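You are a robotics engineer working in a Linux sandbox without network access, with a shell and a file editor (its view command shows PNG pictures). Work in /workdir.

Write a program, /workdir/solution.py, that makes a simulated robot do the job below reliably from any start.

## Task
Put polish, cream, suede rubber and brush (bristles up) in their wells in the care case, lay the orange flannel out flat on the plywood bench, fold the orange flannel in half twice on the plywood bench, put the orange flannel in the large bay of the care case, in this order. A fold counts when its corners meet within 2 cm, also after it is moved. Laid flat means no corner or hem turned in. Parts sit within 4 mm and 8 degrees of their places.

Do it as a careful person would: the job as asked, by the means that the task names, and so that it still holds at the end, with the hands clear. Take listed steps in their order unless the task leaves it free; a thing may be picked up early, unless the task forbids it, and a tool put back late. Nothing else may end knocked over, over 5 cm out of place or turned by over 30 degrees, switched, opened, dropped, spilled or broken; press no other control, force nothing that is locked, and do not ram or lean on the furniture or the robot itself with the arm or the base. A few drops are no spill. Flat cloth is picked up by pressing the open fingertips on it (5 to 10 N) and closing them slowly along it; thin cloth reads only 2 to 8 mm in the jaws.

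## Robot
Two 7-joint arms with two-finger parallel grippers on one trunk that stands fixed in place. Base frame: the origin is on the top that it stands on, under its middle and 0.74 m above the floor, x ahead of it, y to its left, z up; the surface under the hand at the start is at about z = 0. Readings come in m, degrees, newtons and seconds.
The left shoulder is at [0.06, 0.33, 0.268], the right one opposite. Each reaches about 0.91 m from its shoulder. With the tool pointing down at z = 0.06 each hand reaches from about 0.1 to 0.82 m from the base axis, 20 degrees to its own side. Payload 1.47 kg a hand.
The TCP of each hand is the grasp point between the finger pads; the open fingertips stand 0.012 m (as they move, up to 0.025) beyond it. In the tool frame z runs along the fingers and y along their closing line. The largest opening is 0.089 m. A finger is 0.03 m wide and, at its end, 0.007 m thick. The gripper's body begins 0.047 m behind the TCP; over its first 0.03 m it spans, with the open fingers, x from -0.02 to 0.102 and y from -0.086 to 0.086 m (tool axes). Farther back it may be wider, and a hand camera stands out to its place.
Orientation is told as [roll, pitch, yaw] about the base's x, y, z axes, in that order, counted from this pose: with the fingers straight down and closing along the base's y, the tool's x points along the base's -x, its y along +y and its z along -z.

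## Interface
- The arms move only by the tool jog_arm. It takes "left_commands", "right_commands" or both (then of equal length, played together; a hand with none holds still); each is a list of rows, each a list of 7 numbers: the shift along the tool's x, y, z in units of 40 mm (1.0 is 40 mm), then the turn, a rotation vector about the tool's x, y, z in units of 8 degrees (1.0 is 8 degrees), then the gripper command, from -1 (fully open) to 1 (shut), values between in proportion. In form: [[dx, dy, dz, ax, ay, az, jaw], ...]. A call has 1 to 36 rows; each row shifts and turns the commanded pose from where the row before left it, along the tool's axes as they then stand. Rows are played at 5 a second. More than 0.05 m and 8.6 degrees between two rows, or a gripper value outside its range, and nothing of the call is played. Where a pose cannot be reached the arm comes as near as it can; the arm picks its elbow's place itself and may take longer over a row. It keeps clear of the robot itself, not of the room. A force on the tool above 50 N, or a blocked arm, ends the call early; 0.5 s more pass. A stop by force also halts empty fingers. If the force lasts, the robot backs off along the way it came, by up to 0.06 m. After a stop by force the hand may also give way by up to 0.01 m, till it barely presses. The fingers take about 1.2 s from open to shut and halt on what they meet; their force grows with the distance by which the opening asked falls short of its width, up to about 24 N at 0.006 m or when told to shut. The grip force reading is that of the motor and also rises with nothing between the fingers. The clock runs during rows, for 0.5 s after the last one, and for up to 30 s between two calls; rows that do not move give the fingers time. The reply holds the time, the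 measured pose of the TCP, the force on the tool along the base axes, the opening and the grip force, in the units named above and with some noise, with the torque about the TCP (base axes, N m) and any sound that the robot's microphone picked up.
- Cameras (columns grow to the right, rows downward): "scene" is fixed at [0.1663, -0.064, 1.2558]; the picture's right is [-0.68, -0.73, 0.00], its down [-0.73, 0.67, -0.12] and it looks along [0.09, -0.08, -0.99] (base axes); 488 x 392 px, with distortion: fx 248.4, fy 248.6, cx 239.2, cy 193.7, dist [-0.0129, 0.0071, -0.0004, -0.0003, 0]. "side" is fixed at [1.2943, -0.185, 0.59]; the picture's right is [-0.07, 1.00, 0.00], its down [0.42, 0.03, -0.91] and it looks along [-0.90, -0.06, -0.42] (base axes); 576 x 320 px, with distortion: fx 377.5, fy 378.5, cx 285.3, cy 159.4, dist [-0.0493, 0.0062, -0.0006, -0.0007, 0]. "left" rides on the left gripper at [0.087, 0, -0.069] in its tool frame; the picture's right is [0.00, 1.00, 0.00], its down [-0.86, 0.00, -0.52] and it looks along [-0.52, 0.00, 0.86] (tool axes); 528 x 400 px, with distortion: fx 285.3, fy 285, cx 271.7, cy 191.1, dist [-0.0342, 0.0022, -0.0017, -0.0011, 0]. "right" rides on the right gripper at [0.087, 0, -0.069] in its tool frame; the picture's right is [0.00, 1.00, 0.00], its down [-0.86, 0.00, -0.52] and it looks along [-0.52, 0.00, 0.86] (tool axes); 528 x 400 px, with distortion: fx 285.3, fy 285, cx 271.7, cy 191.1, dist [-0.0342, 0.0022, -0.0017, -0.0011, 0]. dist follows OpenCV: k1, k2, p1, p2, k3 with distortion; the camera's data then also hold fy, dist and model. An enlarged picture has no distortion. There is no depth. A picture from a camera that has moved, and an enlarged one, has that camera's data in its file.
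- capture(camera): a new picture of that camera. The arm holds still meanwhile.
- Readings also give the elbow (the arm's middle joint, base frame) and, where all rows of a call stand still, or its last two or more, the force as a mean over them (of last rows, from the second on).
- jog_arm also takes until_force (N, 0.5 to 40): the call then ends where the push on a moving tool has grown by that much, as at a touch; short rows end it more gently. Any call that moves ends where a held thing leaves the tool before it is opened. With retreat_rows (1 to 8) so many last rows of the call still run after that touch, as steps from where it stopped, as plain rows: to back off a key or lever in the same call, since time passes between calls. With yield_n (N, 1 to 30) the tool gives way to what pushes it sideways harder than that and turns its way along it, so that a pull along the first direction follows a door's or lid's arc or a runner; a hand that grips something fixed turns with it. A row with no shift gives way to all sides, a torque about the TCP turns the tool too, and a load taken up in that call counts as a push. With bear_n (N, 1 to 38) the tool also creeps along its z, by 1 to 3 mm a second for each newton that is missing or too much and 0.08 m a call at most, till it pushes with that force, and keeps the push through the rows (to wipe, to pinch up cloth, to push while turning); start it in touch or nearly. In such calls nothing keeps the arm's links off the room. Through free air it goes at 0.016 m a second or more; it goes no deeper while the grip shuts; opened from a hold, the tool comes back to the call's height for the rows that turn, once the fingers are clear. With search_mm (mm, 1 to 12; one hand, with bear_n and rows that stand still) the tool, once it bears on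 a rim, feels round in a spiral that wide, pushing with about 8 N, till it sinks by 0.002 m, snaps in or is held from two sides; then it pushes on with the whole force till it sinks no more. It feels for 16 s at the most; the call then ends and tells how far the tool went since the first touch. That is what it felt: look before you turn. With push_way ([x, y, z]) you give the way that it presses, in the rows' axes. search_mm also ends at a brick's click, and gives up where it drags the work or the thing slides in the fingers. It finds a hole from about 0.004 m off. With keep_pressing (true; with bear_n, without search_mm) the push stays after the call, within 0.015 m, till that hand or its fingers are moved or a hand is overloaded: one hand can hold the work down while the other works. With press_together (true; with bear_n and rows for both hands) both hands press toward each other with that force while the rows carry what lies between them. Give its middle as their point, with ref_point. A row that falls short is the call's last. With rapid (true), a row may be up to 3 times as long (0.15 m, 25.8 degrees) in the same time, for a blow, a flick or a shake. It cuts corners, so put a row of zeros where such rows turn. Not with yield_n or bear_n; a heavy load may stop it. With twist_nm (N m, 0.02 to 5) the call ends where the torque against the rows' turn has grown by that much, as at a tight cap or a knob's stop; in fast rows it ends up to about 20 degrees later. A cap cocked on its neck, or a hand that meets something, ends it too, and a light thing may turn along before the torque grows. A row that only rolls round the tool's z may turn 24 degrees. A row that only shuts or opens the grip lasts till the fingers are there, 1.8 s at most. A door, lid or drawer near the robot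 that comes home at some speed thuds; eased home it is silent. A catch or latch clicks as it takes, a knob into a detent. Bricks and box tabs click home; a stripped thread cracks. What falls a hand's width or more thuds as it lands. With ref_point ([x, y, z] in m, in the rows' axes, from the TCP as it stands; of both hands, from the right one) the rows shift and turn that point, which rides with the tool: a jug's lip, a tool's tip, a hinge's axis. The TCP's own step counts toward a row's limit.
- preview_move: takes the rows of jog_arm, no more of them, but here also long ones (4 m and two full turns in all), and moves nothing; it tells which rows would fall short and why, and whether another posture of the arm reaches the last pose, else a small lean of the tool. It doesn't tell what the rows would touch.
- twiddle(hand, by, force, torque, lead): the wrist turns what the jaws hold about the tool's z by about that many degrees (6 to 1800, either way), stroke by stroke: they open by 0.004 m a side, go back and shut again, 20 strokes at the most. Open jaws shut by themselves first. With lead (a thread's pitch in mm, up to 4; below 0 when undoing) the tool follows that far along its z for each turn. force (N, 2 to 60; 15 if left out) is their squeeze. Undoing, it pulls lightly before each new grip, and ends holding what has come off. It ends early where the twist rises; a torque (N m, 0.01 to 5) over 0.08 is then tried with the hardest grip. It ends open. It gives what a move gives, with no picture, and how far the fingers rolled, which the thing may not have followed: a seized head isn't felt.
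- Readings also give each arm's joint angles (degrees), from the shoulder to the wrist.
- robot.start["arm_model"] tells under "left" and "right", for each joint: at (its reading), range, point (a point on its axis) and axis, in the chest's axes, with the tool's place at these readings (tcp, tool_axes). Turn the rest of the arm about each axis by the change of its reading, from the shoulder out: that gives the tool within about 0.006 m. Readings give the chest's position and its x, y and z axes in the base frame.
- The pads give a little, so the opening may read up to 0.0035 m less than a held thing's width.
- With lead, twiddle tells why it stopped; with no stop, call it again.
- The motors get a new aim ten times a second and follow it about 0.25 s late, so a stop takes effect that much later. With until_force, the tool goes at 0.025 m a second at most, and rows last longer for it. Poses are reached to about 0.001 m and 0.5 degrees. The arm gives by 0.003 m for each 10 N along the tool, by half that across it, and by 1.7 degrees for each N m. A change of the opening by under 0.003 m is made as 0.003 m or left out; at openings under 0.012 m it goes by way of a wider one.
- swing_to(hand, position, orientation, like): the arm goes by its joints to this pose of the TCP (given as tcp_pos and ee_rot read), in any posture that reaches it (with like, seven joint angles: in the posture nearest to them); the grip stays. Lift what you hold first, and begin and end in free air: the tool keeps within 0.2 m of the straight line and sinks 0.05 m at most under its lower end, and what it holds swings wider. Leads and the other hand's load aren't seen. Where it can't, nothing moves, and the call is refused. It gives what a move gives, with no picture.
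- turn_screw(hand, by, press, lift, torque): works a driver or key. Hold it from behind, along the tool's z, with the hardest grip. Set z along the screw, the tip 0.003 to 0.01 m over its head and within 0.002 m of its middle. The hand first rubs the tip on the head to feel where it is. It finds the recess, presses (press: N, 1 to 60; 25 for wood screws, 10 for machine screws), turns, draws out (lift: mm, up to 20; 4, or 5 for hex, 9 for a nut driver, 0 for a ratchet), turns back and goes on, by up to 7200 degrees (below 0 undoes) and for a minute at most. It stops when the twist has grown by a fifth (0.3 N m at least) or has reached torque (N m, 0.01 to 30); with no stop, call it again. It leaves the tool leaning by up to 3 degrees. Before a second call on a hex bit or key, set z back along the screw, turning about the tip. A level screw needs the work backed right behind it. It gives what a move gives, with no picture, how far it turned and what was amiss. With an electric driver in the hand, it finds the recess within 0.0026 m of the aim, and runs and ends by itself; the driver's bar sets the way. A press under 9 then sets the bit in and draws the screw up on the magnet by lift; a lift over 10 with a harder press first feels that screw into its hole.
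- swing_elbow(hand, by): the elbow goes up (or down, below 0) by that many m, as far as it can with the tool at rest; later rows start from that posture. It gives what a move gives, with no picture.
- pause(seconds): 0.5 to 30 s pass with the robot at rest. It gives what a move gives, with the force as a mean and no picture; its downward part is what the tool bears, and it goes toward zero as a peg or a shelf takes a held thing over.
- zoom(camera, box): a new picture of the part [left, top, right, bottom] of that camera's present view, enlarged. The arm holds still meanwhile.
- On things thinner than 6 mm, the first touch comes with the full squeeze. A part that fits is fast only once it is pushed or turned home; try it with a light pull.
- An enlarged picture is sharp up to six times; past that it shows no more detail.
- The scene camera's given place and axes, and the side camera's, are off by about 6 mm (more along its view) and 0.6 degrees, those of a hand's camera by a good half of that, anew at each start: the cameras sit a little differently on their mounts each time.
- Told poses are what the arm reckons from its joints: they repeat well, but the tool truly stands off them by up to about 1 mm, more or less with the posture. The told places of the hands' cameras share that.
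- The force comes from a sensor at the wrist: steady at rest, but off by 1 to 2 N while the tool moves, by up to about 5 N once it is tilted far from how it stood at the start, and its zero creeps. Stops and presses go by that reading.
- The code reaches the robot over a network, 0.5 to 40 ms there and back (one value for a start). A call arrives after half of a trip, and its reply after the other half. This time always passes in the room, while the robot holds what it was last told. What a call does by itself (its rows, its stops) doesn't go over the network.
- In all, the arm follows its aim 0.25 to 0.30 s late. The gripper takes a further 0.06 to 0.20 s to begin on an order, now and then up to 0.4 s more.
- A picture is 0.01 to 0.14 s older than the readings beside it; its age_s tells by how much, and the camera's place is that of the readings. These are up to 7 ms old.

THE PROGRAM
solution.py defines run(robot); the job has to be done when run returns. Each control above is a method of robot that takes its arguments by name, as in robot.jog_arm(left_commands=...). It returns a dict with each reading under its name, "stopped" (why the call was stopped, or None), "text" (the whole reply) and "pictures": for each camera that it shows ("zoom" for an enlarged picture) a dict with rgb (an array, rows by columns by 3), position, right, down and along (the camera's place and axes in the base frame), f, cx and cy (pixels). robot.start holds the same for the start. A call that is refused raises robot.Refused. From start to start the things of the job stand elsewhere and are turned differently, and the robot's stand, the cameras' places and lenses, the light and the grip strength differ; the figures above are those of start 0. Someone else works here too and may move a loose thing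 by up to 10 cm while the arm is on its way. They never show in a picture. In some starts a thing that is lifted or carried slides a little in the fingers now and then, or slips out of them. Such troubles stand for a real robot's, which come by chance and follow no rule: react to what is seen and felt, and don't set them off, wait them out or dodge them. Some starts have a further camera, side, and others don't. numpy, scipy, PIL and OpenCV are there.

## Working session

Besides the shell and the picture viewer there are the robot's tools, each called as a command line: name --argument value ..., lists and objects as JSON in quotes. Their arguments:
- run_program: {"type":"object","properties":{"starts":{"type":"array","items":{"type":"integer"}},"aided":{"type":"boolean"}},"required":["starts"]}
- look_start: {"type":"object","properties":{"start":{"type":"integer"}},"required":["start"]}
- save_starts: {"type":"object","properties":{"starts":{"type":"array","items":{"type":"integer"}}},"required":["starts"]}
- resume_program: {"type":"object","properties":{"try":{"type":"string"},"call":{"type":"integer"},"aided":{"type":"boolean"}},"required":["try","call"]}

Start 0 reads:
clock: 0.0
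left_tcp_pos: [0.5147, 0.0343, 0.3239]
left_ee_rot: [0.0, 0.0, 0.0]
left_ft_force: [0.0, 0.0, 0.0]
left_wrist_torque: [0.0, 0.0, 0.0]
left_grip_width: 0.0887
left_gripper_force: 0.0
left_joint angles: [10.5, 14.1, 26.7, 85.1, -6.4, 82.2, -142.7]
left_elbow: [0.171, 0.286, 0.5411]
right_tcp_pos: [0.3468, -0.3064, 0.356]
right_ee_rot: [0.0, -0.1, 0.1]
right_ft_force: [0.0, 0.0, 0.0]
right_wrist_torque: [0.0, 0.0, 0.0]
right_grip_width: 0.0887
right_gripper_force: 0.1
right_joint angles: [66.6, -51.7, -35.5, 126.1, -27.5, 98.6, -141.8]
right_elbow: [0.007, -0.5291, 0.4828]
chest position: [-0.0001, 0.0001, 0.268]
chest axes: [[1.0, 0.0, 0.0], [0.0, 1.0, 0.0], [0.0, 0.0, 1.0]]
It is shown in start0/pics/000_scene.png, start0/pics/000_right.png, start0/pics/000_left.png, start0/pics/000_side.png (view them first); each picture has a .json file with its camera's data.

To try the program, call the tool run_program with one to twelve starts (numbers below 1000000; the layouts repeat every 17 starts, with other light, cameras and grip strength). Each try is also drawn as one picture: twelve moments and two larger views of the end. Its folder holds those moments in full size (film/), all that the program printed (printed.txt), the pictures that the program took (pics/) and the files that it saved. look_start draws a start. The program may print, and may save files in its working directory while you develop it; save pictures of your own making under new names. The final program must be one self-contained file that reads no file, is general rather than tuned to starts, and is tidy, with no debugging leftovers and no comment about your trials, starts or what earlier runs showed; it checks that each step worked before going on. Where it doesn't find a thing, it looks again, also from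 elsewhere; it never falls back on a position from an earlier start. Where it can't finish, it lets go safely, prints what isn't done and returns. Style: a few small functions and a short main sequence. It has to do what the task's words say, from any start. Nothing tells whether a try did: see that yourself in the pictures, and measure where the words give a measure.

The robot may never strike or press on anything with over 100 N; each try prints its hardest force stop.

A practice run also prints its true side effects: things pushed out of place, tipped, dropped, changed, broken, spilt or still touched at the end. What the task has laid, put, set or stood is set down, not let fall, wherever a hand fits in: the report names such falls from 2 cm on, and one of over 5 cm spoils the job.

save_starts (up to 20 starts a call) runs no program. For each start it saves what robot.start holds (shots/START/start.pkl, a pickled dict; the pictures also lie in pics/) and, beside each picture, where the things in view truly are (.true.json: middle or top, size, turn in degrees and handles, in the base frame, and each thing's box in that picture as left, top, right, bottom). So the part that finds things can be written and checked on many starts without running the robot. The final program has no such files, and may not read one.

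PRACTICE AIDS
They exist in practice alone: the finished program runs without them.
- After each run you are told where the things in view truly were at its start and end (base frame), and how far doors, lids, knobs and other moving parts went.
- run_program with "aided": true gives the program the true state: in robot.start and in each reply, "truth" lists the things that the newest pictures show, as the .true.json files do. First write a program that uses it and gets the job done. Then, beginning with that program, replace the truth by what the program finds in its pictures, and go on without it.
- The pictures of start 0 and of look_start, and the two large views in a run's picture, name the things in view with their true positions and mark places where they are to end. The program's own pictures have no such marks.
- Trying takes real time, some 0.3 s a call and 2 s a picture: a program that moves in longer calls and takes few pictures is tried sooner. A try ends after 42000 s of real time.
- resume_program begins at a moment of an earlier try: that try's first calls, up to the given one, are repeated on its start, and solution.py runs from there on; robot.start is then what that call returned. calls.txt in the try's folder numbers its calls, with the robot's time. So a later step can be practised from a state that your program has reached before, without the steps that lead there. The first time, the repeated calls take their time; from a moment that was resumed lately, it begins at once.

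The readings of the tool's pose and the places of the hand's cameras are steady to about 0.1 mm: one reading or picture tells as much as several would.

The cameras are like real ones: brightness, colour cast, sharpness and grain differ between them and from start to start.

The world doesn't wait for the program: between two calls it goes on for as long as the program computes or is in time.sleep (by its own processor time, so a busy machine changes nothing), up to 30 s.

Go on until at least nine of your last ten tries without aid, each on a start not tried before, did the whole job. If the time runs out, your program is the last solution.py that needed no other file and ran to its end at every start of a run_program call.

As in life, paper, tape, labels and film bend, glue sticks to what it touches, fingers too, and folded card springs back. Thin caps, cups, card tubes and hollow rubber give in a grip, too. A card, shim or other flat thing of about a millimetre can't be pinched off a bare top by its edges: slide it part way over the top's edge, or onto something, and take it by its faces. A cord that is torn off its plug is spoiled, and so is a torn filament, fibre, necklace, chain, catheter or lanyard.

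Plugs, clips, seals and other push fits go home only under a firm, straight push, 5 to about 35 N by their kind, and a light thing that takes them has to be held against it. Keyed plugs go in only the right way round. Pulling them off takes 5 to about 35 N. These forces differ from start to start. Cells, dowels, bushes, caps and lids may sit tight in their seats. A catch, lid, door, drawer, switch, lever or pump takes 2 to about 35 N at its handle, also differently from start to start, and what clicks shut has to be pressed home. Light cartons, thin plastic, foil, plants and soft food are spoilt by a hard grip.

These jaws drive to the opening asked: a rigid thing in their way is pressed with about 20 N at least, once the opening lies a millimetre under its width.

```bash
cd /workdir; ls -laR . | head -60; nproc; python3 -V; python3 -c "import cv2, scipy, numpy; print(cv2.__version__, scipy.__version__, numpy.__version__)"; pip list 2>/dev/null
```

```text
.:
total 16
drwxr-xr-x  4 agent agent 4096 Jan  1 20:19 .
drwxr-xr-x 22 root  root  4096 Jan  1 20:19 ..
drwxr-xr-x  2 agent agent 4096 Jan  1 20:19 pics
drwxr-xr-x  3 agent agent 4096 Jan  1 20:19 start0

./pics:
total 8
drwxr-xr-x 2 agent agent 4096 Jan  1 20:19 .
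drwxr-xr-x 4 agent agent 4096 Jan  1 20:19 ..

./start0:
total 12
drwxr-xr-x 3 agent agent 4096 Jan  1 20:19 .
drwxr-xr-x 4 agent agent 4096 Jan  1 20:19 ..
drwxr-xr-x 2 agent agent 4096 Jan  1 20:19 pics

./start0/pics:
total 1160
drwxr-xr-x 2 agent agent   4096 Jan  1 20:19 .
drwxr-xr-x 3 agent agent   4096 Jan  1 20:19 ..
-rw-r--r-- 1 agent agent    275 Jan  1  1970 000_left.json
-rw-r--r-- 1 agent agent 295148 Jan  1  1970 000_left.png
-rw-r--r-- 1 agent agent    275 Jan  1  1970 000_right.json
-rw-r--r-- 1 agent agent 317989 Jan  1  1970 000_right.png
-rw-r--r-- 1 agent agent    278 Jan  1  1970 000_scene.json
-rw-r--r-- 1 agent agent 303422 Jan  1  1970 000_scene.png
-rw-r--r-- 1 agent agent    275 Jan  1  1970 000_side.json
-rw-r--r-- 1 agent agent 236947 Jan  1  1970 000_side.png
2
Python 3.13.15
4.12.0 1.16.1 2.3.5
```

View /workdir/start0/pics/000_scene.png

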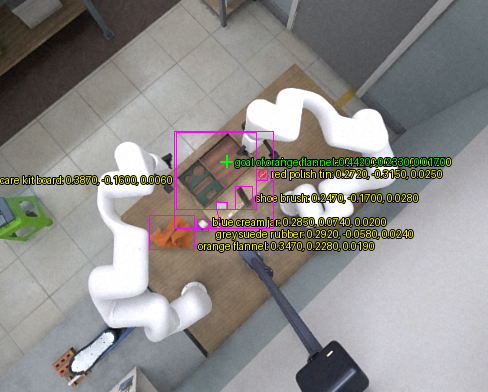

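View /workdir/start0/pics/000_right.png

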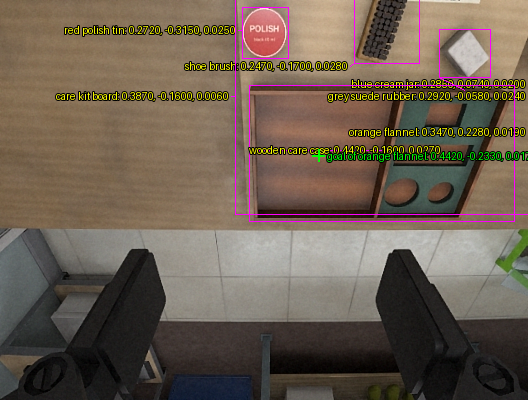

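View /workdir/start0/pics/000_left.png

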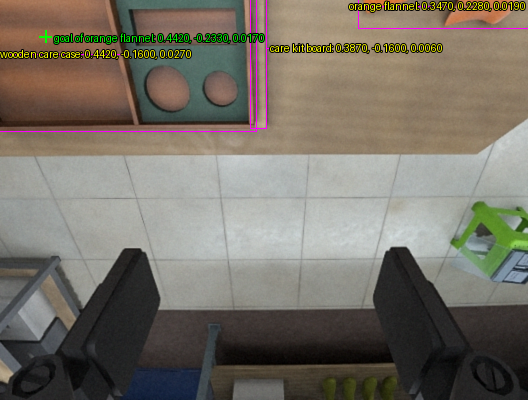

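View /workdir/start0/pics/000_side.png

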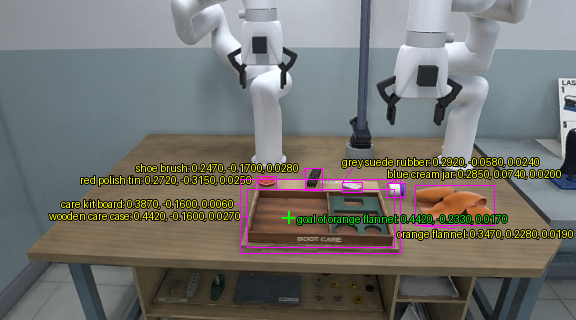

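save_starts --starts '[0,1,2,3,4,5,6,7,8,9,10,11,12,13,14,15,16]'

```text
shots/0: start.pkl, pics/000_scene.true.json, pics/000_right.true.json, pics/000_left.true.json, pics/000_side.true.json
shots/1: start.pkl, pics/000_scene.true.json, pics/000_right.true.json, pics/000_left.true.json, pics/000_side.true.json
shots/2: start.pkl, pics/000_scene.true.json, pics/000_right.true.json, pics/000_left.true.json, pics/000_side.true.json
shots/3: start.pkl, pics/000_scene.true.json, pics/000_right.true.json, pics/000_left.true.json, pics/000_side.true.json
shots/4: start.pkl, pics/000_scene.true.json, pics/000_right.true.json, pics/000_left.true.json, pics/000_side.true.json
shots/5: start.pkl, pics/000_scene.true.json, pics/000_right.true.json, pics/000_left.true.json, pics/000_side.true.json
shots/6: start.pkl, pics/000_scene.true.json, pics/000_right.true.json, pics/000_left.true.json, pics/000_side.true.json
shots/7: start.pkl, pics/000_scene.true.json, pics/000_right.true.json, pics/000_left.true.json, pics/000_side.true.json
shots/8: start.pkl, pics/000_scene.true.json, pics/000_right.true.json, pics/000_left.true.json, pics/000_side.true.json
shots/9: start.pkl, pics/000_scene.true.json, pics/000_right.true.json, pics/000_left.true.json, pics/000_side.true.json
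shots/10: start.pkl, pics/000_scene.true.json, pics/000_right.true.json, pics/000_left.true.json, pics/000_side.true.json
shots/11: start.pkl, pics/000_scene.true.json, pics/000_right.true.json, pics/000_left.true.json, pics/000_side.true.json
shots/12: start.pkl, pics/000_scene.true.json, pics/000_right.true.json, pics/000_left.true.json, pics/000_side.true.json
shots/13: start.pkl, pics/000_scene.true.json, pics/000_right.true.json, pics/000_left.true.json, pics/000_side.true.json
shots/14: start.pkl, pics/000_scene.true.json, pics/000_right.true.json, pics/000_left.true.json, pics/000_side.true.json
shots/15: start.pkl, pics/000_scene.true.json, pics/000_right.true.json, pics/000_left.true.json, pics/000_side.true.json
shots/16: start.pkl, pics/000_scene.true.json, pics/000_right.true.json, pics/000_left.true.json, pics/000_side.true.json
```

```bash
cd /workdir; cat start0/pics/*.json; free -g; which gcc g++ cc
```

```text
{"position": [0.4278, 0.0338, 0.3944], "right": [-0.0003, 1.0, 0.0018], "down": [0.8567, -0.0007, 0.5157], "along": [0.5157, 0.0017, -0.8567], "f": 285.3, "cx": 271.7, "cy": 191.1, "fy": 285.0, "dist": [-0.0342, 0.0022, -0.0017, -0.0011, 0], "model": "radial", "age_s": 0.03}{"position": [0.2598, -0.3069, 0.4251], "right": [-0.0026, 1.0, 0.0008], "down": [0.8565, 0.0018, 0.5161], "along": [0.5161, 0.0019, -0.8565], "f": 285.3, "cx": 271.7, "cy": 191.1, "fy": 285.0, "dist": [-0.0342, 0.0022, -0.0017, -0.0011, 0], "model": "radial", "age_s": 0.04}{"position": [0.1663, -0.064, 1.2558], "right": [-0.6782, -0.7349, 0.0], "down": [-0.7296, 0.6733, -0.1195], "along": [0.0878, -0.081, -0.9928], "f": 248.4, "cx": 239.2, "cy": 193.7, "fy": 248.6, "dist": [-0.0129, 0.0071, -0.0004, -0.0003, 0], "model": "radial", "age_s": 0.067}{"position": [1.2943, -0.185,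 0.59], "right": [-0.0652, 0.9979, 0.0], "down": [0.4218, 0.0276, -0.9063], "along": [-0.9044, -0.0591, -0.4227], "f": 377.5, "cx": 285.3, "cy": 159.4, "fy": 378.5, "dist": [-0.0493, 0.0062, -0.0006, -0.0007, 0], "model": "radial", "age_s": 0.05}               total        used        free      shared  buff/cache   available
Mem:               3           0           3           0           0           3
Swap:              0           0           0which: no gcc in (/usr/local/sbin:/usr/local/bin:/usr/sbin:/usr/bin:/sbin:/bin)
which: no g++ in (/usr/local/sbin:/usr/local/bin:/usr/sbin:/usr/bin:/sbin:/bin)
which: no cc in (/usr/local/sbin:/usr/local/bin:/usr/sbin:/usr/bin:/sbin:/bin)
```

```bash
cd /workdir; ls shots/0 shots/0/pics; cat shots/0/pics/000_scene.true.json; echo; python3 -c "
import pickle
d=pickle.load(open('shots/0/start.pkl','rb'))
for k,v in d.items():
    if k=='pictures':
        for c,p in v.items(): print(c,{a:(b.shape if a=='rgb' else b) for a,b in p.items()})
    else: print(k,v)
"
```

```text
shots/0:
pics
start.pkl

shots/0/pics:
000_left.json
000_left.png
000_left.true.json
000_right.json
000_right.png
000_right.true.json
000_scene.json
000_scene.png
000_scene.true.json
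000_side.json
000_side.png
000_side.true.json
{"time_s": 0.0, "things": [{"name": "red polish tin", "centre": [0.272, -0.315, 0.025], "size": [0.054, 0.054, 0.025], "yaw": 90.0, "tilt": 0, "foot_top_z": [0.012, 0.037], "box": [256, 169, 267, 180]}, {"name": "blue cream jar", "centre": [0.285, 0.074, 0.02], "size": [0.04, 0.04, 0.042], "yaw": -176.0, "tilt": 90, "foot_top_z": [-0.008, 0.047], "box": [197, 219, 208, 231]}, {"name": "shoe brush", "centre": [0.247, -0.17, 0.028], "size": [0.114, 0.034, 0.032], "yaw": 169.0, "tilt": 0, "foot_top_z": [0.012, 0.044], "box": [235, 186, 252, 209]}, {"name": "grey suede rubber", "centre": [0.292, -0.058, 0.024], "size": [0.05, 0.032, 0.024], "yaw": -130.0, "tilt": 0, "foot_top_z": [0.012, 0.036], "box": [216, 202, 227, 209]}, {"name": "orange flannel", "centre": [0.347, 0.228, 0.019], "corners": [[0.421, 0.311, 0.005], [0.243, 0.209, 0.011], [0.286, 0.136, 0.012], [0.421, 0.149, 0.005]], "top_z": 0.058, "own_corners": [[0.432, 0.246, 0.001], [0.34, 0.307, 0.001], [0.243, 0.209, 0.011], [0.421, 0.149, 0.005]], "lies_open": 0.28, "box": [149, 215, 194, 249]}, {"name": "plywood bench", "top": [0.202, -0.21, 0.0], "size": [1.32, 0.78], "yaw": 90.0}, {"name": "large bay of the care case", "top": [0.442, -0.233, 0.017], "size": [0.192, 0.196], "yaw": 90.0}, {"name": "wooden care case", "centre": [0.442, -0.16, 0.027], "size": [0.35, 0.21, 0.03], "yaw": 90.0, "tilt": 0, "foot_top_z": [0.012, 0.042], "box": [176, 132, 256, 209]}, {"name": "care kit board", "centre": [0.387, -0.16, 0.006], "size": [0.38, 0.34, 0.012], "yaw": 90.0, "tilt": 0, "foot_top_z": [0.0, 0.012], "box": [174, 131, 273, 228]}]}
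stopped None
text clock: 0.0
left_tcp_pos: [0.5147, 0.0343, 0.3239]
left_ee_rot: [0.0, 0.0, 0.0]
left_ft_force: [0.0, 0.0, 0.0]
left_wrist_torque: [0.0, 0.0, 0.0]
left_grip_width: 0.0887
left_gripper_force: 0.0
left_joint angles: [10.5, 14.1, 26.7, 85.1, -6.4, 82.2, -142.7]
left_elbow: [0.171, 0.286, 0.5411]
right_tcp_pos: [0.3468, -0.3064, 0.356]
right_ee_rot: [0.0, -0.1, 0.1]
right_ft_force: [0.0, 0.0, 0.0]
right_wrist_torque: [0.0, 0.0, 0.0]
right_grip_width: 0.0887
right_gripper_force: 0.1
right_joint angles: [66.6, -51.7, -35.5, 126.1, -27.5, 98.6, -141.8]
right_elbow: [0.007, -0.5291, 0.4828]
chest position: [-0.0001, 0.0001, 0.268]
chest axes: [[1.0, 0.0, 0.0], [0.0, 1.0, 0.0], [0.0, 0.0, 1.0]]
clock 0.0
left_tcp_pos [0.5147, 0.0343, 0.3239]
left_ee_rot [0.0, 0.0, 0.0]
left_ft_force [0.0, 0.0, 0.0]
left_wrist_torque [0.0, 0.0, 0.0]
left_grip_width 0.0887
left_gripper_force 0.0
left_joint angles [10.5, 14.1, 26.7, 85.1, -6.4, 82.2, -142.7]
left_elbow [0.171, 0.286, 0.5411]
right_tcp_pos [0.3468, -0.3064, 0.356]
right_ee_rot [0.0, -0.1, 0.1]
right_ft_force [0.0, 0.0, 0.0]
right_wrist_torque [0.0, 0.0, 0.0]
right_grip_width 0.0887
right_gripper_force 0.1
right_joint angles [66.6, -51.7, -35.5, 126.1, -27.5, 98.6, -141.8]
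right_elbow [0.007, -0.5291, 0.4828]
chest position [-0.0001, 0.0001, 0.268]
chest axes [[1.0, 0.0, 0.0], [0.0, 1.0, 0.0], [0.0, 0.0, 1.0]]
scene {'position': array([ 0.1663, -0.064 ,  1.2558]), 'right': array([-0.6782, -0.7349,  0.    ]), 'down': array([-0.7296,  0.6733, -0.1195]), 'along': array([ 0.0878, -0.081 , -0.9928]), 'f': 248.4, 'cx': 239.2, 'cy': 193.7, 'fy': 248.6, 'dist': array([-0.0129,  0.0071, -0.0004, -0.0003,  0.    ]), 'model': 'radial', 'age_s': 0.067, 'rgb': (392, 488, 3)}
right {'position': array([ 0.2598, -0.3069,  0.4251]), 'right': array([-2.6e-03,  1.0e+00,  8.0e-04]), 'down': array([0.8565, 0.0018, 0.5161]), 'along': array([ 0.5161,  0.0019, -0.8565]), 'f': 285.3, 'cx': 271.7, 'cy': 191.1, 'fy': 285.0, 'dist': array([-0.0342,  0.0022, -0.0017, -0.0011,  0.    ]), 'model': 'radial', 'age_s': 0.04, 'rgb': (400, 528, 3)}
left {'position': array([0.4278, 0.0338, 0.3944]), 'right': array([-3.0e-04,  1.0e+00,  1.8e-03]), 'down': array([ 8.567e-01, -7.000e-04,  5.157e-01]), 'along': array([ 0.5157,  0.0017, -0.8567]), 'f': 285.3, 'cx': 271.7, 'cy': 191.1, 'fy': 285.0, 'dist': array([-0.0342,  0.0022, -0.0017, -0.0011,  0.    ]), 'model': 'radial', 'age_s': 0.03, 'rgb': (400, 528, 3)}
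side {'position': array([ 1.2943, -0.185 ,  0.59  ]), 'right': array([-0.0652,  0.9979,  0.    ]), 'down': array([ 0.4218,  0.0276, -0.9063]), 'along': array([-0.9044, -0.0591, -0.4227]), 'f': 377.5, 'cx': 285.3, 'cy': 159.4, 'fy': 378.5, 'dist': array([-0.0493,  0.0062, -0.0006, -0.0007,  0.    ]), 'model': 'radial', 'age_s': 0.05, 'rgb': (320, 576, 3)}
arm_model {'left': {'at': [10.5, 14.13, 26.67, 85.15, -6.4, 82.22, -142.67], 'range': [[-175.0, 175.0], [-116.0, 118.0], [-175.0, 175.0], [-3.0, 181.0], [-175.0, 175.0], [-95.0, 178.0], [-175.0, 175.0]], 'point': [[0.06, 0.33, 0.0], [0.06, 0.33, 0.0], [0.1303, 0.317, 0.2842], [0.1708, 0.2855, 0.2727], [0.4541, 0.0803, 0.3027], [0.4541, 0.0803, 0.3027], [0.5146, 0.0342, 0.2057]], 'axis': [[0.0, 0.0, -1.0], [0.1822, 0.9833, 0.0], [-0.24, 0.0445, -0.9698], [0.5907, 0.7994, -0.1095], [-0.7879, 0.6008, 0.1353], [0.6064, 0.7951, 0.0009], [-0.0006, -0.0007, 1.0]], 'slides': [False, False, False, False, False, False, False], 'tcp': [0.5147, 0.0343, 0.0559], 'tool_axes': [[-1.0, 0.0, -0.0006], [0.0, 1.0, 0.0007], [0.0006, 0.0007, -1.0]]}, 'right': {'at': [66.58, -51.69, -35.47, 126.14, -27.47, 98.63, -141.83], 'range': [[-175.0, 175.0], [-116.0, 118.0], [-175.0, 175.0], [-3.0, 181.0], [-175.0, 175.0], [-95.0, 178.0], [-175.0, 175.0]], 'point': [[0.06, -0.33, 0.0], [0.06, -0.33, 0.0], [-0.0314, -0.541, 0.1817], [0.0071, -0.5288, 0.2152], [0.2869, -0.3534, 0.3348], [0.2869, -0.3534, 0.3348], [0.3466, -0.3063, 0.2378]], 'axis': [[0.0, 0.0, 1.0], [-0.9176, 0.3974, 0.0], [-0.3118, -0.72, 0.6199], [-0.6044, 0.6538, 0.4553], [0.776, 0.6125, 0.1505], [-0.6195, 0.785, -0.0008], [0.0009, -0.0003, -1.0]], 'slides': [False, False, False, False, False, False, False], 'tcp': [0.3468, -0.3064, 0.088], 'tool_axes': [[-1.0, -0.002, -0.0009], [-0.002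, 1.0, -0.0003], [0.0009, -0.0003, -1.0]]}}
```

```bash
cd /workdir; cat > /tmp/a.py <<'E'
import json,pickle,glob
import numpy as np
from PIL import Image
for s in range(17):
    d=pickle.load(open(f'shots/{s}/start.pkl','rb'))
    print('==',s,d['left_tcp_pos'],d['left_ee_rot'],d['right_tcp_pos'],d['right_ee_rot'],d['chest position'],list(d['pictures']), d['pictures']['scene']['position'], d['pictures']['scene']['f'])
    th={}
    for f in glob.glob(f'shots/{s}/pics/*.true.json'):
        for t in json.load(open(f))['things']: th[t['name']]=t
    for n,t in sorted(th.items()):
        print('   ',n,{k:v for k,v in t.items() if k not in('name','box','corners')})
E
python3 /tmp/a.py | sed "s/'//g; s/foot_top_z/z/" | head -100
```

```text
== 0 [0.5147, 0.0343, 0.3239] [0.0, 0.0, 0.0] [0.3468, -0.3064, 0.356] [0.0, -0.1, 0.1] [-0.0001, 0.0001, 0.268] [scene, right, left, side] [ 0.1663 -0.064   1.2558] 248.4
    blue cream jar {centre: [0.285, 0.074, 0.02], size: [0.04, 0.04, 0.042], yaw: -176.0, tilt: 90, z: [-0.008, 0.047]}
    care kit board {centre: [0.387, -0.16, 0.006], size: [0.38, 0.34, 0.012], yaw: 90.0, tilt: 0, z: [0.0, 0.012]}
    grey suede rubber {centre: [0.292, -0.058, 0.024], size: [0.05, 0.032, 0.024], yaw: -130.0, tilt: 0, z: [0.012, 0.036]}
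    large bay of the care case {top: [0.442, -0.233, 0.017], size: [0.192, 0.196], yaw: 90.0}
    orange flannel {centre: [0.347, 0.228, 0.019], top_z: 0.058, own_corners: [[0.432, 0.246, 0.001], [0.34, 0.307, 0.001], [0.243, 0.209, 0.011], [0.421, 0.149, 0.005]], lies_open: 0.28}
    plywood bench {top: [0.202, -0.21, 0.0], size: [1.32, 0.78], yaw: 90.0}
    red polish tin {centre: [0.272, -0.315, 0.025], size: [0.054, 0.054, 0.025], yaw: 90.0, tilt: 0, z: [0.012, 0.037]}
    shoe brush {centre: [0.247, -0.17, 0.028], size: [0.114, 0.034, 0.032], yaw: 169.0, tilt: 0, z: [0.012, 0.044]}
    wooden care case {centre: [0.442, -0.16, 0.027], size: [0.35, 0.21, 0.03], yaw: 90.0, tilt: 0, z: [0.012, 0.042]}
== 1 [0.3867, -0.0649, 0.337] [0.0, 0.0, 0.1] [0.4195, -0.4843, 0.2624] [0.0, 0.0, 0.0] [0.0, -0.0001, 0.2681] [scene, right, left, side] [ 0.3849 -0.4127  1.2493] 299.9
    blue cream jar {centre: [0.134, -0.107, 0.021], size: [0.04, 0.04, 0.042], yaw: 119.0, tilt: 0, z: [0.0, 0.042]}
    care kit board {centre: [0.337, -0.21, 0.006], size: [0.38, 0.34, 0.012], yaw: 90.0, tilt: 0, z: [0.0, 0.012]}
    grey suede rubber {centre: [0.153, 0.005, 0.012], size: [0.05, 0.032, 0.024], yaw: 36.0, tilt: 0, z: [0.0, 0.024]}
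    large bay of the care case {top: [0.392, -0.282, 0.017], size: [0.192, 0.196], yaw: 90.0}
    orange flannel {centre: [0.257, 0.154, 0.018], top_z: 0.052, own_corners: [[0.348, 0.184, 0.013], [0.241, 0.222, 0.001], [0.165, 0.089, 0.001], [0.339, 0.09, 0.002]], lies_open: 0.26}
    plywood bench {top: [0.152, -0.26, 0.0], size: [1.32, 0.78], yaw: 90.0}
    red polish tin {centre: [0.222, -0.365, 0.025], size: [0.054, 0.054, 0.025], yaw: 90.0, tilt: 0, z: [0.012, 0.037]}
    shoe brush {centre: [0.153, -0.213, 0.026], size: [0.114, 0.034, 0.032], yaw: 161.0, tilt: 10, z: [0.0, 0.052]}
    wooden care case {centre: [0.392, -0.21, 0.027], size: [0.35, 0.21, 0.03], yaw: 90.0, tilt: 0, z: [0.012, 0.042]}
== 2 [0.4623, 0.019, 0.3137] [0.0, 0.0, 0.0] [0.3498, -0.4396, 0.3474] [0.0, 0.1, -0.2] [-0.0, 0.0, 0.2677] [scene, right, left, side] [ 0.617  -0.2314  1.2005] 370.5
    blue cream jar {centre: [0.214, 0.078, 0.021], size: [0.04, 0.04, 0.042], yaw: -174.0, tilt: 89, z: [0.0, 0.041]}
    care kit board {centre: [0.337, -0.16, 0.006], size: [0.38, 0.34, 0.012], yaw: 90.0, tilt: 0, z: [0.0, 0.012]}
    grey suede rubber {centre: [0.129, -0.071, 0.012], size: [0.05, 0.032, 0.024], yaw: 142.0, tilt: 0, z: [0.0, 0.024]}
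    large bay of the care case {top: [0.392, -0.233, 0.017], size: [0.192, 0.196], yaw: 90.0}
    orange flannel {centre: [0.283, 0.155, 0.016], top_z: 0.055, own_corners: [[0.351, 0.185, 0.001], [0.253, 0.227, 0.002], [0.185, 0.129, 0.01], [0.363, 0.089, 0.006]], lies_open: 0.3}
    plywood bench {top: [0.152, -0.21, 0.0], size: [1.32, 0.78], yaw: 90.0}
    red polish tin {centre: [0.222, -0.315, 0.025], size: [0.054, 0.054, 0.025], yaw: 90.0, tilt: 0, z: [0.012, 0.037]}
    shoe brush {centre: [0.222, -0.195, 0.028], size: [0.114, 0.034, 0.032], yaw: 90.0, tilt: 0, z: [0.012, 0.044]}
    wooden care case {centre: [0.392, -0.16, 0.027], size: [0.35, 0.21, 0.03], yaw: 90.0, tilt: 0, z: [0.012, 0.042]}
== 3 [0.4617, 0.0298, 0.3229] [0.0, -0.1, -0.1] [0.3516, -0.404, 0.3529] [0.1, -0.2, -0.1] [0.0002, -0.0, 0.268] [scene, right, left, side] [ 0.3299 -0.2063  1.2632] 344.5
    blue cream jar {centre: [0.247, 0.051, 0.021], size: [0.04, 0.04, 0.042], yaw: 90.0, tilt: 0, z: [0.0, 0.042]}
    care kit board {centre: [0.337, -0.16, 0.006], size: [0.38, 0.34, 0.012], yaw: 90.0, tilt: 0, z: [0.0, 0.012]}
    grey suede rubber {centre: [0.209, -0.022, 0.024], size: [0.05, 0.032, 0.024], yaw: -93.0, tilt: 0, z: [0.012, 0.036]}
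    large bay of the care case {top: [0.392, -0.232, 0.017], size: [0.192, 0.196], yaw: 90.0}
    orange flannel {centre: [0.318, 0.18, 0.018], top_z: 0.054, own_corners: [[0.406, 0.188, 0.001], [0.308, 0.244, 0.002], [0.21, 0.181, 0.002], [0.386, 0.085, 0.002]], lies_open: 0.28}
    plywood bench {top: [0.152, -0.21, 0.0], size: [1.32, 0.78], yaw: 90.0}
    red polish tin {centre: [0.222, -0.315, 0.025], size: [0.054, 0.054, 0.025], yaw: 90.0, tilt: 0, z: [0.012, 0.037]}
    shoe brush {centre: [0.222, -0.195, 0.028], size: [0.114, 0.034, 0.032], yaw: 90.0, tilt: 0, z: [0.012, 0.044]}
    wooden care case {centre: [0.392, -0.16, 0.027], size: [0.35, 0.21, 0.03], yaw: 90.0, tilt: 0, z: [0.012, 0.042]}
== 4 [0.5435, 0.0387, 0.2806] [0.0, 0.0, 0.0] [0.4103, -0.4918, 0.3093] [0.0, 0.0, 0.0] [0.0, -0.0, 0.2679] [scene, right, left, side] [ 0.5234 -0.3975  1.1977] 275.3
    blue cream jar {centre: [0.148, 0.053, 0.021], size: [0.04, 0.04, 0.042], yaw: -117.0, tilt: 0, z: [0.0, 0.042]}
    care kit board {centre: [0.337, -0.16, 0.006], size: [0.38, 0.34, 0.012], yaw: 90.0, tilt: 0, z: [0.0, 0.012]}
    grey suede rubber {centre: [0.155, -0.044, 0.021], size: [0.05, 0.032, 0.024], yaw: 163.0, tilt: 19, z: [0.0, 0.041]}
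    large bay of the care case {top: [0.392, -0.232, 0.017], size: [0.192, 0.196], yaw: 90.0}
    orange flannel {centre: [0.32, 0.152, 0.016], top_z: 0.06, own_corners: [[0.392, 0.196, 0.001], [0.285, 0.228, 0.002], [0.223, 0.127, 0.023], [0.443, 0.113, 0.003]], lies_open: 0.33}
    plywood bench {top: [0.152, -0.21, 0.0], size: [1.32, 0.78], yaw: 90.0}
    red polish tin {centre: [0.222, -0.315, 0.025], size: [0.054, 0.054, 0.025], yaw: 90.0, tilt: 0, z: [0.012, 0.037]}
    shoe brush {centre: [0.222, -0.195, 0.028], size: [0.114, 0.034, 0.032], yaw: 90.0, tilt: 0, z: [0.012, 0.044]}
    wooden care case {centre: [0.392, -0.16, 0.027], size: [0.35, 0.21, 0.03], yaw: 90.0, tilt: 0, z: [0.012, 0.042]}
== 5 [0.4625, -0.0268, 0.268] [0.0, 0.0, 0.1] [0.4108, -0.4822, 0.2753] [-0.1, 0.0, 0.0] [0.0, 0.0001, 0.268] [scene, right, left, side] [ 0.4909 -0.4132  1.2055] 386.6
    blue cream jar {centre: [0.188, -0.003, 0.033], size: [0.04, 0.04, 0.042], yaw: -89.0, tilt: 0, z: [0.012, 0.054]}
    care kit board {centre: [0.337, -0.16, 0.006], size: [0.38, 0.34, 0.012], yaw: 90.0, tilt: 0, z: [0.0, 0.012]}
    grey suede rubber {centre: [0.152, -0.08, 0.02], size: [0.05, 0.032, 0.024], yaw: -146.0, tilt: 17, z: [0.0, 0.04]}
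    large bay of the care case {top: [0.392, -0.232, 0.017], size: [0.192, 0.196], yaw: 90.0}
    orange flannel {centre: [0.249, 0.14, 0.021], top_z: 0.069, own_corners: [[0.339, 0.163, 0.001], [0.253, 0.209, 0.002], [0.144, 0.153, 0.001], [0.285, 0.056, 0.004]], lies_open: 0.27}
    plywood bench {top: [0.152, -0.21, 0.0], size: [1.32, 0.78], yaw: 90.0}
    red polish tin {centre: [0.222, -0.315, 0.025], size: [0.054, 0.054, 0.025], yaw: 90.0, tilt: 0, z: [0.012, 0.037]}
    shoe brush {centre: [0.222, -0.195, 0.028], size: [0.114, 0.034, 0.032], yaw: 90.0, tilt: 0, z: [0.012, 0.044]}
    wooden care case {centre: [0.392, -0.16, 0.027], size: [0.35, 0.21, 0.03], yaw: 90.0, tilt: 0, z: [0.012, 0.042]}
== 6 [0.5521, 0.0271, 0.2707] [0.0, 0.0, -0.1] [0.3936, -0.4779, 0.2776] [0.0, 0.0, 0.0] [0.0, 0.0, 0.268] [scene, right, left, side] [ 0.5853 -0.256   1.2096] 382.1
    blue cream jar {centre: [0.138, 0.018, 0.021], size: [0.04, 0.04, 0.042], yaw: 156.0, tilt: 0, z: [0.0, 0.042]}
    care kit board {centre: [0.337, -0.16, 0.006], size: [0.38, 0.34, 0.012], yaw: 90.0, tilt: 0, z: [0.0, 0.012]}
    grey suede rubber {centre: [0.138, -0.055, 0.016], size: [0.05, 0.032, 0.024], yaw: -90.0, tilt: 90, z: [0.0, 0.032]}
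    large bay of the care case {top: [0.392, -0.232, 0.017], size: [0.192, 0.196], yaw: 90.0}
    orange flannel {centre: [0.274, 0.186, 0.016], top_z: 0.054, own_corners: [[0.365, 0.192, 0.001], [0.273, 0.252, 0.002], [0.18, 0.205, 0.01], [0.352, 0.089, 0.003]], lies_open: 0.3}
    plywood bench {top: [0.152, -0.21, 0.0], size: [1.32, 0.78], yaw: 90.0}
    red polish tin {centre: [0.222, -0.315, 0.025], size: [0.054, 0.054, 0.025], yaw: 90.0, tilt: 0, z: [0.012, 0.037]}
    shoe brush {centre: [0.222, -0.195, 0.028], size: [0.114, 0.034, 0.032], yaw: 90.0, tilt: 0, z: [0.012, 0.044]}
    wooden care case {centre: [0.392, -0.16, 0.027], size: [0.35, 0.21, 0.03], yaw: 90.0, tilt: 0, z: [0.012, 0.042]}
== 7 [0.3887, -0.0475, 0.2953] [0.0, 0.0, 0.0] [0.4009, -0.4998, 0.2776] [0.0, 0.0, 0.0] [0.0001, 0.0001, 0.2682] [scene, right, left, side] [ 0.5968 -0.474   1.1873] 384.4
    blue cream jar {centre: [0.171, -0.126, 0.02], size: [0.04, 0.04, 0.042], yaw: -86.0, tilt: 90, z: [-0.004, 0.043]}
    care kit board {centre: [0.387, -0.21, 0.006], size: [0.38, 0.34, 0.012], yaw: 90.0, tilt: 0, z: [0.0, 0.012]}
    grey suede rubber {centre: [0.237, 0.026, 0.012], size: [0.05, 0.032, 0.024], yaw: 2.0, tilt: 0, z: [0.0, 0.024]}
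    large bay of the care case {top: [0.442, -0.282, 0.017], size: [0.192, 0.196], yaw: 90.0}
    orange flannel {centre: [0.413, 0.148, 0.016], top_z: 0.049, own_corners: [[0.505, 0.155, 0.012], [0.412, 0.21, 0.001], [0.284, 0.132, 0.005], [0.447, 0.062, 0.001]], lies_open: 0.31}
    plywood bench {top: [0.202, -0.26, 0.0], size: [1.32, 0.78], yaw: 90.0}
    red polish tin {centre: [0.272, -0.365, 0.025], size: [0.054, 0.054, 0.025], yaw: 90.0, tilt: 0, z: [0.012, 0.037]}
    shoe brush {centre: [0.272, -0.245, 0.028], size: [0.114, 0.034, 0.032], yaw: 90.0, tilt: 0, z: [0.012, 0.044]}
    wooden care case {centre: [0.442, -0.21, 0.027], size: [0.35, 0.21, 0.03], yaw: 90.0, tilt: 0, z: [0.012, 0.042]}
== 8 [0.4621, -0.0263, 0.2779] [0.0, 0.0, 0.0] [0.2054, -0.7033, 0.2876] [0.0, 0.0, 0.0] [0.0, -0.0001, 0.2682] [scene, right, left, side] [ 0.1833 -0.1985  1.2769] 231.4
    blue cream jar {centre: [0.194, -0.041, 0.033], size: [0.04, 0.04, 0.042], yaw: 144.0, tilt: 0, z: [0.012, 0.054]}
    care kit board {centre: [0.337, -0.16, 0.006], size: [0.38, 0.34, 0.012], yaw: 90.0, tilt: 0, z: [0.0, 0.012]}
    grey suede rubber {centre: [0.158, -0.124, 0.021], size: [0.05, 0.032, 0.024], yaw: -170.0, tilt: 22, z: [0.0, 0.043]}
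    large bay of the care case {top: [0.392, -0.232, 0.017], size: [0.192, 0.196], yaw: 90.0}
    orange flannel {centre: [0.305, 0.166, 0.017], top_z: 0.053, own_corners: [[0.391, 0.169, 0.007], [0.304, 0.236, 0.002], [0.202, 0.164, 0.006], [0.347, 0.075, 0.005]], lies_open: 0.29}
    plywood bench {top: [0.152, -0.21, 0.0], size: [1.32, 0.78], yaw: 90.0}
    red polish tin {centre: [0.222, -0.315, 0.025], size: [0.054, 0.054, 0.025], yaw: 90.0, tilt: 0, z: [0.012, 0.037]}
    shoe brush {centre: [0.222, -0.195, 0.028], size: [0.114, 0.034, 0.032], yaw: 90.0, tilt: 0, z: [0.012, 0.044]}
    wooden care case {centre: [0.392, -0.16, 0.027], size: [0.35, 0.21, 0.03], yaw: 90.0, tilt: 0, z: [0.012, 0.042]}
== 9 [0.4611, 0.0337, 0.2307] [-0.1, 0.2, 0.0] [0.4154, -0.3878, 0.2884] [0.0, 0.0, 0.0] [0.0001, -0.0, 0.2681] [scene, right, left, side] [ 0.4373 -0.3613  1.2205] 395.5
    blue cream jar {centre: [0.204, 0.063, 0.021], size: [0.04, 0.04, 0.042], yaw: -48.0, tilt: 0, z: [0.0, 0.042]}
    care kit board {centre: [0.337, -0.16, 0.006], size: [0.38, 0.34, 0.012], yaw: 90.0, tilt: 0, z: [0.0, 0.012]}
    grey suede rubber {centre: [0.292, 0.062, 0.012], size: [0.05, 0.032, 0.024], yaw: -39.0, tilt: 0, z: [0.0, 0.024]}
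    large bay of the care case {top: [0.392, -0.232, 0.017], size: [0.192, 0.196], yaw: 90.0}
    orange flannel {centre: [0.336, 0.217, 0.018], top_z: 0.061, own_corners: [[0.413, 0.255, 0.001], [0.307, 0.289, 0.002], [0.235, 0.183, 0.003], [0.436, 0.149, 0.004]], lies_open: 0.3}
    plywood bench {top: [0.152, -0.21, 0.0], size: [1.32, 0.78], yaw: 90.0}
    red polish tin {centre: [0.222, -0.315, 0.025], size: [0.054, 0.054, 0.025], yaw: 90.0, tilt: 0, z: [0.012, 0.037]}
    shoe brush {centre: [0.222, -0.195, 0.028], size: [0.114, 0.034, 0.032], yaw: 90.0, tilt: 0, z: [0.012, 0.044]}
    wooden care case {centre: [0.392, -0.16, 0.027], size: [0.35, 0.21, 0.03], yaw: 90.0, tilt: 0, z: [0.012, 0.042]}
```

```bash
cd /workdir; python3 /tmp/a.py | sed "s/'//g; s/foot_top_z/z/" | tail -70 | grep -v -e "large bay" -e "wooden care" -e "care kit"; python3 - <<'E'
from PIL import Image
import glob
ims=[Image.open(f'shots/{s}/pics/000_scene.png') for s in range(17)]
print([i.size for i in ims])
for s in range(17): print(s,[ (c,Image.open(f'shots/{s}/pics/000_{c}.png').size) for c in ('left','right')], len(glob.glob(f'shots/{s}/pics/*side.png')))
W=Image.new('RGB',(1600,1280))
for k,i in enumerate(ims[:16]):
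    W.paste(i.resize((400,320)),(k%4*400,k//4*320))
W.save('/tmp/m.png')
E
```

```text
== 10 [0.463, -0.005, 0.2903] [0.0, 0.0, 0.0] [0.3839, -0.5021, 0.283] [0.0, 0.0, -0.1] [0.0001, 0.0001, 0.2681] [scene, right, left, side] [ 0.3345 -0.4941  1.2018] 264.0
    blue cream jar {centre: [0.209, 0.079, 0.02], size: [0.04, 0.04, 0.042], yaw: -178.0, tilt: 90, z: [-0.008, 0.047]}
    grey suede rubber {centre: [0.153, -0.123, 0.02], size: [0.05, 0.032, 0.024], yaw: -165.0, tilt: 18, z: [0.0, 0.04]}
    orange flannel {centre: [0.304, 0.206, 0.018], top_z: 0.051, own_corners: [[0.373, 0.253, 0.001], [0.268, 0.269, 0.002], [0.21, 0.138, 0.001], [0.411, 0.174, 0.004]], lies_open: 0.32}
    red polish tin {centre: [0.222, -0.315, 0.025], size: [0.054, 0.054, 0.025], yaw: 90.0, tilt: 0, z: [0.012, 0.037]}
    shoe brush {centre: [0.222, -0.195, 0.028], size: [0.114, 0.034, 0.032], yaw: 90.0, tilt: 0, z: [0.012, 0.044]}
== 11 [0.4622, 0.0145, 0.3326] [0.0, -0.1, 0.1] [0.4011, -0.4182, 0.2674] [0.0, 0.0, 0.0] [0.0, 0.0001, 0.2678] [scene, right, left, side] [ 0.3185 -0.1866  1.2697] 320.5
    blue cream jar {centre: [0.13, -0.108, 0.021], size: [0.04, 0.04, 0.042], yaw: -84.0, tilt: 0, z: [0.0, 0.042]}
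    grey suede rubber {centre: [0.125, -0.019, 0.012], size: [0.05, 0.032, 0.024], yaw: 5.0, tilt: 0, z: [0.0, 0.024]}
    orange flannel {centre: [0.381, 0.199, 0.017], top_z: 0.058, own_corners: [[0.472, 0.214, 0.001], [0.364, 0.272, 0.002], [0.271, 0.184, 0.001], [0.473, 0.125, 0.003]], lies_open: 0.32}
    plywood bench {top: [0.152, -0.21, 0.0], size: [1.32, 0.78], yaw: 90.0}
    red polish tin {centre: [0.222, -0.315, 0.025], size: [0.054, 0.054, 0.025], yaw: 90.0, tilt: 0, z: [0.012, 0.037]}
    shoe brush {centre: [0.222, -0.195, 0.028], size: [0.114, 0.034, 0.032], yaw: 90.0, tilt: 0, z: [0.012, 0.044]}
== 12 [0.4621, 0.0133, 0.3152] [0.0, 0.0, -0.1] [0.404, -0.4971, 0.3] [0.0, 0.0, 0.0] [0.0, 0.0, 0.2682] [scene, right, left, side] [ 0.4354 -0.3913  1.2189] 371.3
    blue cream jar {centre: [0.147, -0.031, 0.026], size: [0.04, 0.04, 0.042], yaw: 64.0, tilt: 22, z: [-0.003, 0.056]}
    grey suede rubber {centre: [0.141, 0.04, 0.012], size: [0.05, 0.032, 0.024], yaw: 168.0, tilt: 0, z: [0.0, 0.024]}
    orange flannel {centre: [0.282, 0.147, 0.019], top_z: 0.057, own_corners: [[0.37, 0.157, 0.001], [0.267, 0.213, 0.002], [0.181, 0.149, 0.003], [0.359, 0.062, 0.004]], lies_open: 0.29}
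    plywood bench {top: [0.152, -0.21, 0.0], size: [1.32, 0.78], yaw: 90.0}
    red polish tin {centre: [0.222, -0.315, 0.025], size: [0.054, 0.054, 0.025], yaw: 90.0, tilt: 0, z: [0.012, 0.037]}
    shoe brush {centre: [0.199, -0.164, 0.028], size: [0.114, 0.034, 0.032], yaw: 166.0, tilt: 0, z: [0.012, 0.044]}
== 13 [0.3901, 0.0309, 0.3033] [0.1, 0.0, -0.1] [0.4261, -0.4808, 0.3056] [0.0, -0.1, 0.1] [-0.0, 0.0002, 0.268] [scene, right, left, side] [ 0.2989 -0.1754  1.2786] 296.7
    blue cream jar {centre: [0.169, 0.05, 0.021], size: [0.04, 0.04, 0.042], yaw: 166.0, tilt: 0, z: [0.0, 0.042]}
    grey suede rubber {centre: [0.183, -0.081, 0.024], size: [0.05, 0.032, 0.024], yaw: -15.0, tilt: 0, z: [0.012, 0.036]}
    orange flannel {centre: [0.259, 0.144, 0.019], top_z: 0.061, own_corners: [[0.339, 0.167, 0.001], [0.255, 0.222, 0.002], [0.184, 0.15, 0.048], [0.342, 0.073, 0.005]], lies_open: 0.24}
    plywood bench {top: [0.152, -0.21, 0.0], size: [1.32, 0.78], yaw: 90.0}
    red polish tin {centre: [0.222, -0.315, 0.025], size: [0.054, 0.054, 0.025], yaw: 90.0, tilt: 0, z: [0.012, 0.037]}
    shoe brush {centre: [0.152, -0.149, 0.026], size: [0.114, 0.034, 0.032], yaw: 6.0, tilt: 10, z: [0.0, 0.051]}
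== 14 [0.4625, 0.0187, 0.3473] [0.0, -0.1, -0.1] [0.2374, -0.6891, 0.2745] [0.0, 0.0, 0.0] [-0.0001, 0.0002, 0.2679] [scene, right, left, side] [ 0.2195 -0.2743  1.2541] 333.8
    blue cream jar {centre: [0.195, -0.019, 0.033], size: [0.04, 0.04, 0.042], yaw: 33.0, tilt: 0, z: [0.012, 0.054]}
    grey suede rubber {centre: [0.24, 0.075, 0.012], size: [0.05, 0.032, 0.024], yaw: 168.0, tilt: 0, z: [0.0, 0.024]}
    orange flannel {centre: [0.263, 0.203, 0.019], top_z: 0.052, own_corners: [[0.348, 0.229, 0.006], [0.242, 0.277, 0.002], [0.155, 0.143, 0.001], [0.361, 0.15, 0.003]], lies_open: 0.3}
    plywood bench {top: [0.152, -0.21, 0.0], size: [1.32, 0.78], yaw: 90.0}
    red polish tin {centre: [0.222, -0.315, 0.025], size: [0.054, 0.054, 0.025], yaw: 90.0, tilt: 0, z: [0.012, 0.037]}
    shoe brush {centre: [0.218, -0.147, 0.028], size: [0.114, 0.034, 0.032], yaw: -133.0, tilt: 0, z: [0.012, 0.044]}
== 15 [0.3903, 0.029, 0.3282] [0.0, -0.1, -0.1] [0.3696, -0.3855, 0.305] [0.1, -0.1, 0.0] [-0.0001, -0.0, 0.268] [scene, right, left, side] [ 0.2274 -0.2039  1.2677] 302.9
    blue cream jar {centre: [0.176, 0.072, 0.021], size: [0.04, 0.04, 0.042], yaw: 153.0, tilt: 0, z: [0.0, 0.042]}
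    grey suede rubber {centre: [0.158, -0.056, 0.021], size: [0.05, 0.032, 0.024], yaw: -136.0, tilt: 20, z: [0.0, 0.043]}
    orange flannel {centre: [0.287, 0.219, 0.02], top_z: 0.058, own_corners: [[0.368, 0.234, 0.005], [0.283, 0.296, 0.002], [0.268, 0.214, 0.044], [0.347, 0.147, 0.004]], lies_open: 0.22}
    plywood bench {top: [0.152, -0.21, 0.0], size: [1.32, 0.78], yaw: 90.0}
    red polish tin {centre: [0.222, -0.315, 0.025], size: [0.054, 0.054, 0.025], yaw: 90.0, tilt: 0, z: [0.012, 0.037]}
    shoe brush {centre: [0.222, -0.195, 0.028], size: [0.114, 0.034, 0.032], yaw: 90.0, tilt: 0, z: [0.012, 0.044]}
== 16 [0.4617, 0.028, 0.2516] [0.0, 0.0, -0.1] [0.3318, -0.3227, 0.3526] [0.0, 0.0, 0.0] [-0.0001, 0.0, 0.2681] [scene, right, left, side] [ 0.1524 -0.2521  1.2552] 360.5
    blue cream jar {centre: [0.192, -0.046, 0.021], size: [0.04, 0.04, 0.042], yaw: 63.0, tilt: 0, z: [0.0, 0.042]}
    grey suede rubber {centre: [0.33, 0.073, 0.012], size: [0.05, 0.032, 0.024], yaw: 91.0, tilt: 0, z: [0.0, 0.024]}
    orange flannel {centre: [0.306, 0.239, 0.021], top_z: 0.084, own_corners: [[0.382, 0.26, 0.001], [0.273, 0.29, 0.002], [0.244, 0.266, 0.025], [0.394, 0.145, 0.003]], lies_open: 0.23}
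    plywood bench {top: [0.202, -0.21, 0.0], size: [1.32, 0.78], yaw: 90.0}
    red polish tin {centre: [0.272, -0.315, 0.025], size: [0.054, 0.054, 0.025], yaw: 90.0, tilt: 0, z: [0.012, 0.037]}
    shoe brush {centre: [0.214, -0.169, 0.028], size: [0.114, 0.034, 0.032], yaw: 13.0, tilt: 12, z: [0.0, 0.055]}
[(488, 392), (488, 392), (488, 392), (488, 392), (488, 392), (488, 392), (488, 392), (488, 392), (488, 392), (488, 392), (488, 392), (488, 392), (488, 392), (488, 392), (488, 392), (488, 392), (488, 392)]
0 [('left', (528, 400)), ('right', (528, 400))] 1
1 [('left', (528, 400)), ('right', (528, 400))] 1
2 [('left', (528, 400)), ('right', (528, 400))] 1
3 [('left', (528, 400)), ('right', (528, 400))] 1
4 [('left', (528, 400)), ('right', (528, 400))] 1
5 [('left', (528, 400)), ('right', (528, 400))] 1
6 [('left', (528, 400)), ('right', (528, 400))] 1
7 [('left', (528, 400)), ('right', (528, 400))] 1
8 [('left', (528, 400)), ('right', (528, 400))] 1
9 [('left', (528, 400)), ('right', (528, 400))] 1
10 [('left', (528, 400)), ('right', (528, 400))] 1
11 [('left', (528, 400)), ('right', (528, 400))] 1
12 [('left', (528, 400)), ('right', (528, 400))] 1
13 [('left', (528, 400)), ('right', (528, 400))] 1
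14 [('left', (528, 400)), ('right', (528, 400))] 1
15 [('left', (528, 400)), ('right', (528, 400))] 1
16 [('left', (528, 400)), ('right', (528, 400))] 1
```

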